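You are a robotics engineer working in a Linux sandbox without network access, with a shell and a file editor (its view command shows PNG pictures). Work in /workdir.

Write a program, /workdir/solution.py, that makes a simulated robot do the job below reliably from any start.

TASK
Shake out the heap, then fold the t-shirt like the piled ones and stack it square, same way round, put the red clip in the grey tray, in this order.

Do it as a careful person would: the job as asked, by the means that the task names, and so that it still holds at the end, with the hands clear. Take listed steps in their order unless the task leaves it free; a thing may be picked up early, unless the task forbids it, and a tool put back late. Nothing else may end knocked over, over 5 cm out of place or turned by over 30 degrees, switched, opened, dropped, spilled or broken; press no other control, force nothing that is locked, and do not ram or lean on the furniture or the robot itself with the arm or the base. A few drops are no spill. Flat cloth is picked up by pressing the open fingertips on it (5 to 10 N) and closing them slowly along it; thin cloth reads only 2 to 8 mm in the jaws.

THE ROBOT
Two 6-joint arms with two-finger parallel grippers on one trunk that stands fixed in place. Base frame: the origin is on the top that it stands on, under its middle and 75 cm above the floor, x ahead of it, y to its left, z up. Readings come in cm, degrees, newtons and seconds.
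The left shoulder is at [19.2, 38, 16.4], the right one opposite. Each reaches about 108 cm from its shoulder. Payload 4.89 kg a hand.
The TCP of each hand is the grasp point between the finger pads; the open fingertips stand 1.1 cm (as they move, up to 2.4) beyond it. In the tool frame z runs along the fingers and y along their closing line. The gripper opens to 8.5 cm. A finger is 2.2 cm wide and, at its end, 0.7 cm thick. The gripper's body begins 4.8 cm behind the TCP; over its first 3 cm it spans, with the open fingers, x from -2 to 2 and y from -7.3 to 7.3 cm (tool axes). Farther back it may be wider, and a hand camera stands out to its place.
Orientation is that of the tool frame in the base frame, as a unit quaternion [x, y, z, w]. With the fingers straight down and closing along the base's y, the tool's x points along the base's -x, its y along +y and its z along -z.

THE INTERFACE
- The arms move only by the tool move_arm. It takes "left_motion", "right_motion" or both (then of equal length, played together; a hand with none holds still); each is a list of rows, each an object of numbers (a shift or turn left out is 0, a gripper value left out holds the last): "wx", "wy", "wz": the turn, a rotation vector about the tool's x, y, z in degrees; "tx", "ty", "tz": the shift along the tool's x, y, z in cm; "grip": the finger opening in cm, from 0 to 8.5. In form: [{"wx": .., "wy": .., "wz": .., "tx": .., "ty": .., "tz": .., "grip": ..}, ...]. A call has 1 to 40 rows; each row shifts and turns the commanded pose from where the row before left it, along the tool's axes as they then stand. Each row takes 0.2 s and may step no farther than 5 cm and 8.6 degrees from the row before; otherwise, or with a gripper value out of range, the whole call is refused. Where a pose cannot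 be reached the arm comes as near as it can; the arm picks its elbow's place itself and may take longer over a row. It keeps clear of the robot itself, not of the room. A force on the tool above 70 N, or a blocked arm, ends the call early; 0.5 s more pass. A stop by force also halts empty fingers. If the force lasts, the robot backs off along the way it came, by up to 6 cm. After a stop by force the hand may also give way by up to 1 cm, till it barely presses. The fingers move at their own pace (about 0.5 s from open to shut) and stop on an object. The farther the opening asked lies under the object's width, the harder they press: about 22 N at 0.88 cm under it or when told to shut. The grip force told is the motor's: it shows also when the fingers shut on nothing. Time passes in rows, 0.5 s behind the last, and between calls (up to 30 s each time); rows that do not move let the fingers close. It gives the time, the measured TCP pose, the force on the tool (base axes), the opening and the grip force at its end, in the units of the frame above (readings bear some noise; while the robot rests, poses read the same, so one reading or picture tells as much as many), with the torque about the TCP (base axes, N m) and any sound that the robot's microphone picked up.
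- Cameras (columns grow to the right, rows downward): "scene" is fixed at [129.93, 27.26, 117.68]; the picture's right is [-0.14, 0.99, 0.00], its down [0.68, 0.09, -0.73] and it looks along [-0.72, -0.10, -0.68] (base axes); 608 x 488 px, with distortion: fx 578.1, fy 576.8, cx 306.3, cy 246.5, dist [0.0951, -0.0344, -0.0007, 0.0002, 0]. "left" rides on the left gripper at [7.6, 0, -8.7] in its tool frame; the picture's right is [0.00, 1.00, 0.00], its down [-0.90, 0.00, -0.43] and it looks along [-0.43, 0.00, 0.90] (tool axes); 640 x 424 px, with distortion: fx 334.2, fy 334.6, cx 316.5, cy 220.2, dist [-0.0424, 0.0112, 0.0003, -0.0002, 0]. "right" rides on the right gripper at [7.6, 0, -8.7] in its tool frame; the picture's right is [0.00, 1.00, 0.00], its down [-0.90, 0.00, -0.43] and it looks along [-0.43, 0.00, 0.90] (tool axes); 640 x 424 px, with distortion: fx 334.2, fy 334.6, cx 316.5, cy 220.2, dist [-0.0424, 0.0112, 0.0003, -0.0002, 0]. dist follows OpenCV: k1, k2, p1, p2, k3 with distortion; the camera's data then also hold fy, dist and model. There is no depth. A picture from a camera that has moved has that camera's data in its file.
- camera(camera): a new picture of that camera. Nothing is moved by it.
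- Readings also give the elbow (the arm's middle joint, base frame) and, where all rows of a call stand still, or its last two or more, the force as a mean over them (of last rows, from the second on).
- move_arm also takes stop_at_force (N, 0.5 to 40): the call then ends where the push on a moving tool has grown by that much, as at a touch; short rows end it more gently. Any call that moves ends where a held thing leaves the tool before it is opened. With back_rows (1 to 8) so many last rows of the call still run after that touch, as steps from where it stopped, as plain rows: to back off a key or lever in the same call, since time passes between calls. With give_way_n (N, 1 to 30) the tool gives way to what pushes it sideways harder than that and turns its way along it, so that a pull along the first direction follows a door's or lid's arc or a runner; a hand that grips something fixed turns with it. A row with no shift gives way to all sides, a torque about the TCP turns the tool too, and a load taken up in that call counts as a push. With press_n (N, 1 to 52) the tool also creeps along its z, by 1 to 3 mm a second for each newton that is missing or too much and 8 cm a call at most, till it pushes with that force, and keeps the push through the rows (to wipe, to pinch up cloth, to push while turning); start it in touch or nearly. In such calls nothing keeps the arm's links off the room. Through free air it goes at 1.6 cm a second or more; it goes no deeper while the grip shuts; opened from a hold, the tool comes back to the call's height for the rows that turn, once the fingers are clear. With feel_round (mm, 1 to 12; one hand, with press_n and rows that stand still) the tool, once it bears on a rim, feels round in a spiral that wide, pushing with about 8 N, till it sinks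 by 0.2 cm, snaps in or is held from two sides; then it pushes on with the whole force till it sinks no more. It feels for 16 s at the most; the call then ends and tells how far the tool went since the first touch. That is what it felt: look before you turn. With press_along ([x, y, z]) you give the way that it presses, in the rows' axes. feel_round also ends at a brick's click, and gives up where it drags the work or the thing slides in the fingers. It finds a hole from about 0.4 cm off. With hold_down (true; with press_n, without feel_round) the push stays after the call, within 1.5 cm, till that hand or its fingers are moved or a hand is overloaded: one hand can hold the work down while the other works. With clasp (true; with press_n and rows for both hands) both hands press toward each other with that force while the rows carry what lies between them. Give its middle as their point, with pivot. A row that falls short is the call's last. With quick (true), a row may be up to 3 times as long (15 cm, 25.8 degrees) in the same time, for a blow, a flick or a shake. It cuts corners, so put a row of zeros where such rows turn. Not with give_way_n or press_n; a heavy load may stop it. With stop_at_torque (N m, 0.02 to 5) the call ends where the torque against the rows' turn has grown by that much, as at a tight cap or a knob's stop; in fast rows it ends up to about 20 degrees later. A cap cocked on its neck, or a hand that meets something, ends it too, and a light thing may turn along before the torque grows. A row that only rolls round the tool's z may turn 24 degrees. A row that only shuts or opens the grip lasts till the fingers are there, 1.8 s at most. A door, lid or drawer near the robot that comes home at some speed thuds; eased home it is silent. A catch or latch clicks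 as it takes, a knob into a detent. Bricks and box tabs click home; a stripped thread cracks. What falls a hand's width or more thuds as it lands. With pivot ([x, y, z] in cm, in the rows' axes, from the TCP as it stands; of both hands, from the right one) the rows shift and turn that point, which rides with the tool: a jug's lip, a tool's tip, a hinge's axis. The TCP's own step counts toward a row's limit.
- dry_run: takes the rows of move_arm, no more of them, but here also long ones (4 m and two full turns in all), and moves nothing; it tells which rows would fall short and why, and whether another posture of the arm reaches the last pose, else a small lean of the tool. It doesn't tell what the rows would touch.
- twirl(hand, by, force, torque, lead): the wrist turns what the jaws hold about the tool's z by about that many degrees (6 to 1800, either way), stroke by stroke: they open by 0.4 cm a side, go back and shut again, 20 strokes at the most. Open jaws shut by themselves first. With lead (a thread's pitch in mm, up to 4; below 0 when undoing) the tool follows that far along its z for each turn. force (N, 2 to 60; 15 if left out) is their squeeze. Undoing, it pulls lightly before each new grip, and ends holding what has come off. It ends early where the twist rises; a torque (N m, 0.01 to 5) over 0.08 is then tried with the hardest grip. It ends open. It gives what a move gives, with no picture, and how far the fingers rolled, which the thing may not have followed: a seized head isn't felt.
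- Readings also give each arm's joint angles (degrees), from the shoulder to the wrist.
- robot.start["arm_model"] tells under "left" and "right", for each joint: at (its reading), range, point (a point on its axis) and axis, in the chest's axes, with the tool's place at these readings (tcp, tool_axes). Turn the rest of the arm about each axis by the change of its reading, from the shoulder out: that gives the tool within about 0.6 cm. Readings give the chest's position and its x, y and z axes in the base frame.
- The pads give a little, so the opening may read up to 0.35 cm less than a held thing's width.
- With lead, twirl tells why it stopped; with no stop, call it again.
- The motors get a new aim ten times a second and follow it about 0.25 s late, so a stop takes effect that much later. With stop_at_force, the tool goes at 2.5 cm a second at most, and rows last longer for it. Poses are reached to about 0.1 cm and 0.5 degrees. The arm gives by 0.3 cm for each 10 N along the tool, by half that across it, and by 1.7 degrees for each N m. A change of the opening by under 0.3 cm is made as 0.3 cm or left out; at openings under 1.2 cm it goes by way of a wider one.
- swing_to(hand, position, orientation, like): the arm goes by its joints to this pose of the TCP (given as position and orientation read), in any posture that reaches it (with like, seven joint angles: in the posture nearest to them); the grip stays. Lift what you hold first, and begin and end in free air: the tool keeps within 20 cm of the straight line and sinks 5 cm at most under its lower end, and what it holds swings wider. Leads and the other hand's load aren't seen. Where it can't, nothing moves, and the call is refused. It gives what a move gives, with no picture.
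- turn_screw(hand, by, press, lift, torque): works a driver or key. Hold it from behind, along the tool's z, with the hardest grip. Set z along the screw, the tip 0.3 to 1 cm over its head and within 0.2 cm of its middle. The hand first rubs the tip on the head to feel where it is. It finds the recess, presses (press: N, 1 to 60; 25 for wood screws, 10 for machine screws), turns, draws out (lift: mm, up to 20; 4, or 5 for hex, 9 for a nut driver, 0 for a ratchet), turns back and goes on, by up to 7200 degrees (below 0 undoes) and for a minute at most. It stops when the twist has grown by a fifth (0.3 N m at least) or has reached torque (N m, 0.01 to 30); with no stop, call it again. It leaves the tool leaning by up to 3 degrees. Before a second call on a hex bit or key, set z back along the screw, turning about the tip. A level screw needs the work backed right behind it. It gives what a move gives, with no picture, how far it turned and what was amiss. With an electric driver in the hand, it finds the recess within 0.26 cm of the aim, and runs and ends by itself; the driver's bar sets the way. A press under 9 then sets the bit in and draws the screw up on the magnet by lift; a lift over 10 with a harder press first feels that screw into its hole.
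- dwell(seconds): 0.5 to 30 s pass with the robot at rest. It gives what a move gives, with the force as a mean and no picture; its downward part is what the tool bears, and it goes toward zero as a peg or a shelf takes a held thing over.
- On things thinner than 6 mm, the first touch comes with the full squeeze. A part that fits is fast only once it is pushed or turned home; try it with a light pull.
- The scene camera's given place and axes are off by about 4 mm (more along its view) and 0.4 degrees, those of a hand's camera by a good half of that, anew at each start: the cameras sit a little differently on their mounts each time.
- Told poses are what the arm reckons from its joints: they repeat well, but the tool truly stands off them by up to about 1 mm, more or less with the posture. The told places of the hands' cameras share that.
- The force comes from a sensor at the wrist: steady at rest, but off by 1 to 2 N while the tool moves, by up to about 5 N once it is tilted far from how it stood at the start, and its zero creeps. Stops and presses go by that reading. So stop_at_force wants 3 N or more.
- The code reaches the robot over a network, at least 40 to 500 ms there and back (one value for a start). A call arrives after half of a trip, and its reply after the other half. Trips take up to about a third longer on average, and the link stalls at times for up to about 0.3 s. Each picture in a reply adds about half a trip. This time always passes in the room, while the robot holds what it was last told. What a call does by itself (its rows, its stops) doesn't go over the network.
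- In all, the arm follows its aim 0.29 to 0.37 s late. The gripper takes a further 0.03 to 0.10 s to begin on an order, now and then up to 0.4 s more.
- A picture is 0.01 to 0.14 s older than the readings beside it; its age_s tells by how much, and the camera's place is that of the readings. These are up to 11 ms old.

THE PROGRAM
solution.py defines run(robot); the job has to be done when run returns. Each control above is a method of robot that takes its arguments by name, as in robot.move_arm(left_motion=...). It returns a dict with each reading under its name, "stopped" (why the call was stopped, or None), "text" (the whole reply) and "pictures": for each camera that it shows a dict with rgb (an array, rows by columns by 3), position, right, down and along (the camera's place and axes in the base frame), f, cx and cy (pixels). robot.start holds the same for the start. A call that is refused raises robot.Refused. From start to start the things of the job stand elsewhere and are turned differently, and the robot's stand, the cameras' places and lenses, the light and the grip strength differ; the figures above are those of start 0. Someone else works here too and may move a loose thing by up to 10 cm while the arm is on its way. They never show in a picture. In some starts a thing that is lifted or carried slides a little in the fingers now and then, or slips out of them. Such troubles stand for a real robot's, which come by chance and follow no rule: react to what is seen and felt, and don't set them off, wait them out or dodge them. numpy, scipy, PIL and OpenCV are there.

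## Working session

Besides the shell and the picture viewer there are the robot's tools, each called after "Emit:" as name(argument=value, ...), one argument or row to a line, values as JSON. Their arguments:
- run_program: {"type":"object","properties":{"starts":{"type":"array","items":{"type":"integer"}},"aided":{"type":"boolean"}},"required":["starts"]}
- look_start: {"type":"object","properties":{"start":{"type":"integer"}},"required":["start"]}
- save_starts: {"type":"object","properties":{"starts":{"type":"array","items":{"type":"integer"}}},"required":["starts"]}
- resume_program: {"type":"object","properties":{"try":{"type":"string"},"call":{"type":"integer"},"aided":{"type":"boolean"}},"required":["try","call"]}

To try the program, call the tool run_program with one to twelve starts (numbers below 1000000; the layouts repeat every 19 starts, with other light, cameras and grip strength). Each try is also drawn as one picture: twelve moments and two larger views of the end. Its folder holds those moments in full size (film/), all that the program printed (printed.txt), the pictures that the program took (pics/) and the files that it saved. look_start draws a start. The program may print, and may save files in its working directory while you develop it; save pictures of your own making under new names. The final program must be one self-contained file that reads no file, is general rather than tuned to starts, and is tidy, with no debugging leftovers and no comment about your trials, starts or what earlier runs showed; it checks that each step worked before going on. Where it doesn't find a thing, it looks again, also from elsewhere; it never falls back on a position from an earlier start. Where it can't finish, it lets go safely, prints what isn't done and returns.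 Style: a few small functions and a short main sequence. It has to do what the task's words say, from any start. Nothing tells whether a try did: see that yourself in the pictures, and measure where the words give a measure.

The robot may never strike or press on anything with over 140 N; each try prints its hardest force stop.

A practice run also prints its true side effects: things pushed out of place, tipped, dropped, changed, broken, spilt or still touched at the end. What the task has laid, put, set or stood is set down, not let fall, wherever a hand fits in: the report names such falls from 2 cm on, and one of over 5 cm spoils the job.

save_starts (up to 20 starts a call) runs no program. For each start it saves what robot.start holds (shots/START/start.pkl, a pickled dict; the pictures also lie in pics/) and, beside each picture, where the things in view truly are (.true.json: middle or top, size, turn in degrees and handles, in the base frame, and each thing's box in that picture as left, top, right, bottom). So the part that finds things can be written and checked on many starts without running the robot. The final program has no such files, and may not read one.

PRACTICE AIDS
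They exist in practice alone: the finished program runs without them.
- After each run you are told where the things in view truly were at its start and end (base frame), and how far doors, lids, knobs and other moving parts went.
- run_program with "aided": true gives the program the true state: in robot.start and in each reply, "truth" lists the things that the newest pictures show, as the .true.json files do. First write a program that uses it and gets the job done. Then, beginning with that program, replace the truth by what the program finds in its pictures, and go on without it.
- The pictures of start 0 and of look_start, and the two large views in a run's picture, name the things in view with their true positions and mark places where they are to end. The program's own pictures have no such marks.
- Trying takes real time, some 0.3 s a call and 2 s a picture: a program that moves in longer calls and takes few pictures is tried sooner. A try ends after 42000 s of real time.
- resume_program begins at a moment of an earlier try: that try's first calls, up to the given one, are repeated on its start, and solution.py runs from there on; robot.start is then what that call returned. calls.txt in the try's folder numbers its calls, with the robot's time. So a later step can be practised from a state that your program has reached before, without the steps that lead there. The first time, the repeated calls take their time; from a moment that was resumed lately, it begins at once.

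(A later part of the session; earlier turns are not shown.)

```bash
cd /workdir/dev; cat fold.py clip.py main.py debug.py
```

```text
# ---------------------------------------------------------------- folding and stacking

def turn_over(arms, roll, holds):
    """Pinches an edge with both hands and carries it over in a low arc."""
    pinch(arms, holds)
    ways = {h: unit(heading(k.travel)) for h, k in holds.items()}
    arms.go(**{h: [touching(k.spot + k.travel * (1 - np.cos(np.pi * f)) / 2, 0.38 * norm(k.travel) * np.sin(np.pi * f) + k.z * f,
                            k.yaw, k.lean - roll * f * ways[h], 0) for f in np.linspace(0, 1, 9)[1:]] for h, k in holds.items()})
    let_go(arms, **ways)


def fold_side(arms, shirt, sign, half):
    """Turns one side over along the line half from the middle: one hand at the hem, one at the sleeve."""
    near = 'left' if sign > 0 else 'right'
    far = OTHER[near]
    out = sign * unit(shirt.angle + 90)
    reach = sign * shirt.t
    cuff = min(shirt.s[reach > reach.max() - 3.5].mean(), 32.5)
    holds = {}
    for hand, s, inset, spare, z in ((near, 2.2, 2.0, 0.0, 1.0), (far, cuff, 2.3, 1.0, 1.6)):
        t = shirt.side(max(s, 3), sign) - inset
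        spot = shirt.place(s, sign * t)
        yaw = -20 if (hand, sign) == ('left', 1) else shirt.angle
        lean = -np.clip(90 - 3 * norm(spot + 2 * out - BASE[hand]), 16, 46) * unit(yaw)
        holds[hand] = Hold(spot, sign * unit(yaw + 90), yaw, lean, -(2 * (t - half) - spare) * out, z)
    aside = {h: pose(shirt.place(s, SIDE[h] * 16), 17, holds[h].yaw, holds[h].lean) for h, s in ((near, 20), (far, 33))}
    arms.go(**{near: [aside[near], holds[near].fingers(4, 8)], far: aside[far]})
    arms.go(**{far: holds[far].fingers(4, 10)})
    turn_over(arms, 30, holds)
    arms.go(**{far: aside[far]})
    arms.go(**{near: aside[near]})


def fold_half(arms, shirt, crease):
    """Turns the hem end over along the line crease from the hem."""
    u = unit(shirt.angle)
    holds = {}
    for hand in HANDS:
        s = 2.5 + max(0, 13.2 - shirt.place(2.5, -6.2)[0])
        holds[hand] = level_hold(hand, shirt.place(s, SIDE[hand] * 6.2), -u, shirt.angle - 90 * SIDE[hand], travel=(2 * (crease - s) - 1) * u, z=2.2)
    holds['right'] = holds['right']._replace(lean=holds['left'].lean / 2)
    arms.together(pair(shirt.place(20, 0), 18, shirt.angle, 12), {h: k.fingers(4, 8) for h, k in holds.items()})
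    turn_over(arms, 45, holds)


def fold(arms, room, shirt):
    """Returns the folded shirt's outline, from its folded edge on, and the length of its hem half."""
    half = room.pile.width / 2 + 0.2
    fold_side(arms, shirt, -1, half)
    fold_side(arms, shirt, 1, half)
    strip = squared(view(arms, (38, middle_y(room))), room.pile, shirt.origin, shirt.angle, (3, 32), 0.8)
    sides = [strip.side(s, sign) for s in range(2, 35, 4) for sign in (1, -1)]
    say('strip', strip.origin.round(1), round(strip.angle, 1), np.round(sides, 1).tolist(), round(strip.t.min(), 1), round(strip.t.max(), 1))
    if min(sides) < half - 1.5 or abs(strip.t).max() > half + 1.8:
        raise Trouble('the sides did not fold straight')
    fold_half(arms, strip, LENGTH - room.pile.length - 0.3)
    bundle = squared(view(arms, (38, middle_y(room))), room.pile, strip.place(20, 0), strip.angle, (2, 12), 1.2)
    crease = (bundle.origin - shirt.origin) @ unit(shirt.angle)
    say('bundle', bundle.origin.round(1), round(bundle.angle, 1), round(crease, 1), round(bundle.t.min(), 1), round(bundle.t.max(), 1), round(bundle.s.max(), 1), [round(bundle.start(t), 1) for t in (-6, 0, 6)])
    if abs(LENGTH - crease - room.pile.length - 0.5) > 2 or abs(bundle.t).max() > half + 2.2:
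        raise Trouble('the shirt did not fold to the size of the pile')
    return bundle, crease


def stack(arms, room, bundle, crease):
    """Hangs the bundle from its folded edge and draws it over the near edge of the pile."""
    pile = measure_pile(arms, room.pile.middle, room.pile.top)
    u, v = unit(bundle.angle), unit(bundle.angle + 90)
    holds = {h: Hold(bundle.place(bundle.start(SIDE[h] * 6.2) + 3.2, SIDE[h] * 6.2), -u, bundle.angle - 90 * SIDE[h], 12 * u - SIDE[h] * 4 * v) for h in HANDS}
    arms.together(pair(bundle.place(4, 0), 22, bundle.angle, 12), {h: k.fingers(5.5, 9) for h, k in holds.items()})
    pinch(arms, holds, 5.5)
    arms.together(*(pair(bundle.place(s, 0), z, bundle.angle, 6.2, ahead) for s, z, ahead in ((5, 8, 6), (12, 22, -10), (12, 31, -25))))
    check_held(arms)

    def at(d, up, ahead, aside):
        return pair(pile.place(d - pile.length / 2, 0), pile.top + up, pile.angle, 6.2, ahead, aside)
    hem = crease - 4.6
    arms.together(at(8, 26, -40, -10), at(-2.3, 26, -48, -20), at(-2.3, hem, -48, -20))
    arms.together(at(3, hem - 0.4, -45, -12), at(10, 11, -42, 0), at(16, 5, -40, 0), at(pile.length - 2.6, 1.3, -40, 0), step=3.5)
    check_held(arms)
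    let_go(arms, **{h: unit(pile.angle) for h in HANDS})
    arms.go(left=PARK['left'])
    picture = view(arms, (max(pile.middle[0] + 4, 32), pile.middle[1]), 48, 'right')
    xy = grid((pile.middle[0] - 22, pile.middle[0] + 22), (pile.middle[1] - 22, pile.middle[1] + 22), 0.15)
    points = xy[blobs(teal(picture.sample(xy, pile.top + 0.6)), 1)[0]] - pile.middle
    s, t = points @ unit(pile.angle), points @ unit(pile.angle + 90)
    say('beyond', np.round([-s.min() - pile.length / 2, s.max() - pile.length / 2, -t.min() - pile.width / 2, t.max() - pile.width / 2], 1))


# ---------------------------------------------------------------- the clip

SEARCH_VIEWS = (((40, 48), 48), ((38, 28),), ((42, 58), 56), ((38, 0),))


def hover(arms, find, box, place):
    """Goes to place(box) and looks again from there, until the thing is seen where it was aimed at."""
    for _ in range(4):
        arms.go(left=place(box))
        seen = find(arms.look('left'))
        if seen is None:
            raise Trouble('a thing went out of sight')
        moved, box = norm(seen.middle - box.middle), seen
        if moved < 0.8:
            break
    return box


def move_clip(arms, room, clip, tray):
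    def outward(box):
        return heading(box.middle - BASE['left'])

    def tool_at(xy, z, yaw, grip=np.nan):
        return np.r_[touching(xy, z, yaw, -lean * unit(yaw), 3)[:6], grip]

    def across(box, z, grip=4.2):
        yaws = sorted((box.angle + k for k in (-180, 0, 180)), key=lambda a: abs(a - outward(box) + 20))[:2]
        return next((q for q in (tool_at(box.middle, z, a, grip) for a in yaws) if elbow_room('left', q) >= 0), tool_at(box.middle, z, yaws[0], grip))
    lean = np.clip(75 - 3 * norm(tray.middle - BASE['left']), 20, 40)
    clip = hover(arms, clip_in, clip, lambda box: across(box, 9))
    arms.go(left=[across(clip, 9), across(clip, 4.2)])
    arms.go(left=across(clip, 0.9), options={'stop_at_force': 6})
    low = arms.aim['left'][2] < across(clip, 1.6)[2]
    arms.go(left=[arms.at('left', (0, 0, 0.02 * i), clip.width - 1 if low else 4.2) for i in range(3)])
    arms.go(left=arms.at('left', (0, 0, 9)))
    say('clip', clip, low, arms.width('left'), arms.last['left_grasp_force'])
    if not low or arms.width('left') < clip.width - 0.8:
        raise Trouble('the clip was not gripped')
    tray = hover(arms, lambda p: tray_in(p, room.edge), tray, lambda box: tool_at(box.middle + 5 * unit(outward(box)), 13, outward(box)))
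    arms.go(left=[tool_at(tray.middle, z, outward(tray)) for z in (7, 3.5)])
    arms.go(left=tool_at(tray.middle, 0, outward(tray)), options={'stop_at_force': 3})
    arms.go(left=[arms.at('left', (0, 0, up), arms.width('left') + 1.2) for up in (0.05, 0.1, 0.15, 4, 12)])


def stow_clip(arms, room):
    def both(picture):
        clip, tray = clip_in(picture), tray_in(picture, room.edge)
        return (clip, tray) if clip and tray else None
    for attempt in range(5):
        clip, tray = search(arms, both, 'the clip or the tray', *SEARCH_VIEWS)
        say('clip and tray', clip, tray)
        if tray._replace(length=5, width=5).distance(clip.middle) == 0:
            return
        try:
            if attempt < 4:
                move_clip(arms, room, clip, tray)
        except Trouble as trouble:
            say('trouble', trouble)
            put_down(arms, room)
    raise Trouble('the clip did not stay in the tray')


# ---------------------------------------------------------------- the job

def put_down(arms, room):
    """Lowers whatever is held onto the free part of the table, opens and clears the hands."""
    hands = [h for h in HANDS if 0.08 < arms.width(h) and arms.last[h + '_grasp_force'] > 3 and arms.aim[h][2] > 5]
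    with suppress(Trouble):
        arms.go(**{h: arms.at(h, (0, 0, max(0, 14 - arms.aim[h][2]))) for h in hands or HANDS})
        if hands:
            half = np.clip(norm((arms.aim['left'] - arms.aim['right'])[:3]) / 2, 7, 14) if len(hands) == 2 else 0
            spot = np.array([room.edge - 18, middle_y(room)])
            arms.go(**{h: [pair(spot, z, 0, half)[h] for z in (np.clip(arms.aim[h][2], 14, 40), 4)] if h in hands else PARK[h] for h in HANDS})
            arms.go(**{h: arms.at(h, (0, 0, -3.5)) for h in hands}, options={'stop_at_force': 4})
    with suppress(Trouble):
        arms.go(**{h: [arms.at(h, (0, 0, up), 5) for up in (0.3, 0.6, 0.9, max(1, 16 - arms.aim[h][2]))] for h in HANDS})
    for hand in sorted(HANDS, key=lambda h: -arms.aim[h][0]):
        with suppress(Trouble):
            arms.go(**{hand: PARK[hand]})


def do_shirt(arms, room):
    for attempt in range(ATTEMPTS):
        try:
            return stack(arms, room, *fold(arms, room, spread_out(arms, room)))
        except Trouble as trouble:
            print('Shirt:', trouble)
            say('TROUBLE', trouble)
            put_down(arms, room)
    raise Trouble('the shirt is not folded and stacked')


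def run(robot):
    arms = Arms(Logged(robot))
    room = survey(arms)
    do_shirt(arms, room)
    stow_clip(arms, room)
    arms.together(PARK)

import time
def say(*a):
    with open('log.txt', 'a') as f: print(*a, file=f)

TRUE_FRONT = [False]
class Logged:
    def __init__(s, r): s.r, s.start, s.n = r, r.start, 0
    def __getattr__(s, name):
        def call(**kw):
            t = time.time(); L = getattr(s.r, name)(**kw); s.n += 1
            if name == 'dry_run': return L
            if name == 'camera':
                T = [th for th in L.get('truth', []) if th.get('name') == 'teal t-shirt' and 'own_corners' in th]
                for th in T: TRUE_FRONT[0] = th['own_corners'][0][1] > th['own_corners'][1][1]
                say(f"[{s.n}] look {kw['camera']}", *[str([th[k] for k in ('own_corners', 'neck', 'lies_open')]).replace(' ', '') for th in T])
                return L
            hs = [h for h in HANDS if h + '_motion' in kw]
            bad = [l for l in L['text'].split('\n') if 'out of reach' in l]
            say(f"[{s.n}] {kw.get('camera', name[:4])} t={L['time']:.0f} ({time.time()-t:.0f}s)", *[f"{h[0].upper()} {np.round(L[h+'_position'],1)} F{np.round(L[h+'_wrist_force'],0)} w{L[h+'_width']:.2f}" for h in hs], (L['stopped'] or '')[:150], *bad)
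            return L
        return call

def dry(a, **qs):
    m = {}
    for h, q in qs.items():
        path = subdivide({h: [a.aim[h]] + (list(q) if np.ndim(q) == 2 else [q])}, 15, 40)[h]
        m[h + '_motion'] = [row(tool(p), tool(r), r[6]) for p, r in zip(path, path[1:])]
    n = max(map(len, m.values())); m = {k: v + [{'tx': 0.0}] * (n - len(v)) for k, v in m.items()}
    t = a.robot.dry_run(**m)['text']
    return 'ok' if 'every row is in reach' in t else f'n={n} ' + t[t.find('row'):][:90].replace('\n', ' ')
```

Emit:
run_program(
  starts=[5,0,4],
  aided=true,
)

```text
start 5: the program crashed; ended at 245 s after 106 calls; force stops 0; side effects: none; picture: runs/031_start5/film.png
truly, at the start (base frame, cm): teal t-shirt middle [26.9, 10.1, 3.7], its own corners (two of the hem, then the upper outer ends) [[18.9, 10.1, 0.2], [26.3, 11.3, 0.1], [31.8, 0.7, 0.1], [21.5, 18.3, 0.1]], the middle of its top edge [35.2, 8.8, 0.5], 19% lying open; red clip middle [34.6, 49.0, 1.6], turned 120.0 degrees; grey tray top [34.0, 38.6, 1.0], turned 4.0 degrees; clip tray middle [34.0, 38.6, 2.0], turned 4.0 degrees; returns board middle [29.6, 43.5, 0.3], turned 97.0 degrees; washcloth middle [17.0, 59.8, 2.2], its own corners [[18.1, 64.6, 0.3], [10.9, 55.8, 0.3], [20.4, 57.7, 3.9], [26.3, 66.8, 0.3]], 28% lying open; folded teal t-shirt middle [28.8, -29.5, 3.7], turned 86.0 degrees; folded teal t-shirt middle [28.9, -28.3, 1.6], turned 84.0 degrees; stock board middle [29.5, -29.1, 0.3], turned 85.0 degrees
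truly, at the end (base frame, cm): teal t-shirt middle [30.8, 12.0, 0.9], its own corners (two of the hem, then the upper outer ends) [[9.2, 6.7, 1.8], [15.5, 17.5, 3.0], [42.6, 18.1, 2.4], [40.7, 16.1, 1.4]], the middle of its top edge [49.8, 13.2, 0.2], 50% lying open; red clip middle [34.6, 49.0, 1.6], turned 120.0 degrees; grey tray top [34.0, 38.6, 1.0], turned 4.0 degrees; folded teal t-shirt middle [28.8, -29.5, 3.7], turned 86.0 degrees; folded teal t-shirt middle [28.9, -28.3, 1.6], turned 84.0 degrees; stock board middle [29.5, -29.1, 0.3], turned 85.0 degrees; clip tray middle [34.0, 38.6, 2.0], turned 4.0 degrees; right drawer of the table middle [30.2, 34.0, -9.5], slid to 0.0 (shut 0.0, open 31.0); returns board middle [29.6, 43.5, 0.3], turned 97.0 degrees; left drawer of the table middle [30.2, -26.0, -9.5], slid to 0.0 (shut 0.0, open 31.0)
truly, parts that move: left drawer of the table slides from 0 (shut) to 310 (open) mm: 0 at the start, 0 to 0 on the way, 0 at the end; right drawer of the table slides from 0 (shut) to 310 (open) mm: 0 at the start, 0 to 0 on the way, 0 at the end; brown mailer left outer wall turns from 90 (shut) to 0 (open) degrees: -0 at the start, -0 to -0 on the way, -0 at the end; brown mailer left front ear turns from 90 (shut) to 0 (open) degrees: -0 at the start, -0 to -0 on the way, -0 at the end; brown mailer front wall turns from 90 (shut) to 0 (open) degrees: 0 at the start, 0 to 0 on the way, 0 at the end; brown mailer right inner wall turns from 90 (shut) to 0 (open) degrees: 0 at the start, 0 to 0 on the way, 0 at the end; brown mailer right wall top turns from 90 (shut) to 0 (open) degrees: 0 at the start, 0 to 0 on the way, 0 at the end; brown mailer right outer wall turns from 90 (shut) to 0 (open) degrees: -0 at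 the start, -0 to -0 on the way, -0 at the end
Shirt: an arm fell short
Traceback (most recent call last):
  File "solution.py", line 913, in run
    do_shirt(arms, room)
    ~~~~~~~~^^^^^^^^^^^^
  File "solution.py", line 907, in do_shirt
    raise Trouble('the shirt is not folded and stacked')
<run_path>.Trouble: the shirt is not folded and stacked

start 0: the program crashed; ended at 215 s after 94 calls; force stops 0; side effects: none; picture: runs/031_start0/film.png
truly, at the start (base frame, cm): teal t-shirt middle [26.9, 10.1, 3.7], its own corners (two of the hem, then the upper outer ends) [[18.9, 10.1, 0.2], [26.3, 11.3, 0.1], [31.8, 0.7, 0.1], [21.5, 18.3, 0.1]], the middle of its top edge [35.2, 8.8, 0.5], 19% lying open; red clip middle [30.9, 50.8, 1.6], turned 156.0 degrees; grey tray top [21.2, 44.1, 1.0], turned 95.0 degrees; washcloth middle [17.0, 59.8, 2.2], its own corners [[18.1, 64.6, 0.3], [10.9, 55.8, 0.3], [20.4, 57.7, 3.9], [26.3, 66.8, 0.3]], 28% lying open; clip tray middle [21.2, 44.1, 2.0], turned 95.0 degrees; returns board middle [26.4, 44.5, 0.3], turned 95.0 degrees; folded teal t-shirt middle [31.0, -25.0, 3.7], turned 88.0 degrees; folded teal t-shirt middle [31.2, -24.0, 1.6], turned 86.0 degrees; stock board middle [31.8, -24.6, 0.3], turned 87.0 degrees
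truly, at the end (base frame, cm): teal t-shirt middle [32.0, 13.3, 0.9], its own corners (two of the hem, then the upper outer ends) [[12.8, 2.0, 2.4], [16.1, 14.5, 3.0], [40.8, 20.9, 3.8], [41.0, 19.8, 1.6]], the middle of its top edge [49.2, 20.0, 0.5], 50% lying open; red clip middle [30.9, 50.8, 1.6], turned 156.0 degrees; grey tray top [21.2, 44.1, 1.0], turned 95.0 degrees; folded teal t-shirt middle [31.0, -25.0, 3.7], turned 88.0 degrees; folded teal t-shirt middle [31.2, -24.0, 1.6], turned 86.0 degrees; stock board middle [31.8, -24.6, 0.3], turned 87.0 degrees; returns board middle [26.4, 44.5, 0.3], turned 95.0 degrees; clip tray middle [21.2, 44.1, 2.0], turned 95.0 degrees; right drawer of the table middle [30.2, 34.0, -9.5], slid to 0.0 (shut 0.0, open 31.0); left drawer of the table middle [30.2, -26.0, -9.5], slid to 0.0 (shut 0.0, open 31.0)
truly, parts that move: left drawer of the table slides from 0 (shut) to 310 (open) mm: 0 at the start, 0 to 0 on the way, 0 at the end; right drawer of the table slides from 0 (shut) to 310 (open) mm: 0 at the start, 0 to 0 on the way, 0 at the end; brown mailer left front ear turns from 90 (shut) to 0 (open) degrees: -0 at the start, -0 to -0 on the way, -0 at the end; brown mailer front wall turns from 90 (shut) to 0 (open) degrees: 0 at the start, 0 to 0 on the way, 0 at the end; brown mailer right front ear turns from 90 (shut) to 0 (open) degrees: -0 at the start, -0 to -0 on the way, -0 at the end
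Shirt: an arm fell short
Traceback (most recent call last):
  File "solution.py", line 913, in run
    do_shirt(arms, room)
    ~~~~~~~~^^^^^^^^^^^^
  File "solution.py", line 907, in do_shirt
    raise Trouble('the shirt is not folded and stacked')
<run_path>.Trouble: the shirt is not folded and stacked

start 4: the program crashed; ended at 133 s after 60 calls; force stops 0; side effects: none; picture: runs/031_start4/film.png
truly, at the start (base frame, cm): teal t-shirt middle [37.8, 67.1, 3.7], its own corners (two of the hem, then the upper outer ends) [[37.3, 75.0, 0.2], [38.9, 67.8, 0.1], [28.8, 61.6, 0.1], [45.7, 73.1, 0.2]], the middle of its top edge [37.1, 58.7, 0.5], 19% lying open; red clip middle [36.5, 50.5, 1.6], turned 0.0 degrees; grey tray top [24.8, 44.6, 1.0], turned -17.0 degrees; washcloth middle [12.0, 64.8, 2.2], its own corners [[13.1, 69.6, 0.3], [5.9, 60.8, 0.3], [15.4, 62.7, 3.9], [21.3, 71.8, 0.3]], 28% lying open; clip tray middle [24.8, 44.6, 2.0], turned -17.0 degrees; returns board middle [27.0, 47.2, 0.3], turned 101.0 degrees; folded teal t-shirt middle [26.3, -20.9, 3.7], turned 103.0 degrees; folded teal t-shirt middle [26.1, -20.7, 1.6], turned 101.0 degrees; stock board middle [26.9, -20.3, 0.3], turned 102.0 degrees
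truly, at the end (base frame, cm): teal t-shirt middle [34.0, 9.5, 1.2], its own corners (two of the hem, then the upper outer ends) [[27.1, 15.7, 0.2], [43.3, 34.4, 0.2], [27.4, 9.1, 2.2], [42.1, -13.6, 1.6]], the middle of its top edge [21.4, 0.2, 0.2], 46% lying open; red clip middle [36.5, 50.5, 1.6], turned 0.0 degrees; grey tray top [24.8, 44.6, 1.0], turned -17.0 degrees; folded teal t-shirt middle [26.3, -20.9, 3.7], turned 103.0 degrees; folded teal t-shirt middle [26.1, -20.7, 1.6], turned 101.0 degrees; stock board middle [26.9, -20.3, 0.3], turned 102.0 degrees; clip tray middle [24.8, 44.6, 2.0], turned -17.0 degrees; returns board middle [27.0, 47.2, 0.3], turned 101.0 degrees; left drawer of the table middle [25.2, -21.0, -9.5], slid to 0.0 (shut 0.0, open 31.0); right drawer of the table middle [25.2, 39.0, -9.5], slid to 0.0 (shut 0.0, open 31.0)
truly, parts that move: left drawer of the table slides from 0 (shut) to 310 (open) mm: 0 at the start, 0 to 0 on the way, 0 at the end; right drawer of the table slides from 0 (shut) to 310 (open) mm: 0 at the start, 0 to 0 on the way, 0 at the end; brown mailer left front ear turns from 90 (shut) to 0 (open) degrees: -0 at the start, -0 to -0 on the way, -0 at the end; brown mailer front wall turns from 90 (shut) to 0 (open) degrees: 0 at the start, 0 to 0 on the way, 0 at the end; brown mailer right front ear turns from 90 (shut) to 0 (open) degrees: -0 at the start, -0 to -0 on the way, -0 at the end
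Shirt: stopped in row 3 (right hand): the held thing left the tool; the commanded pose is now the measured one
Traceback (most recent call last):
  File "solution.py", line 913, in run
    do_shirt(arms, room)
    ~~~~~~~~^^^^^^^^^^^^
  File "solution.py", line 907, in do_shirt
    raise Trouble('the shirt is not folded and stacked')
<run_path>.Trouble: the shirt is not folded and stacked
```

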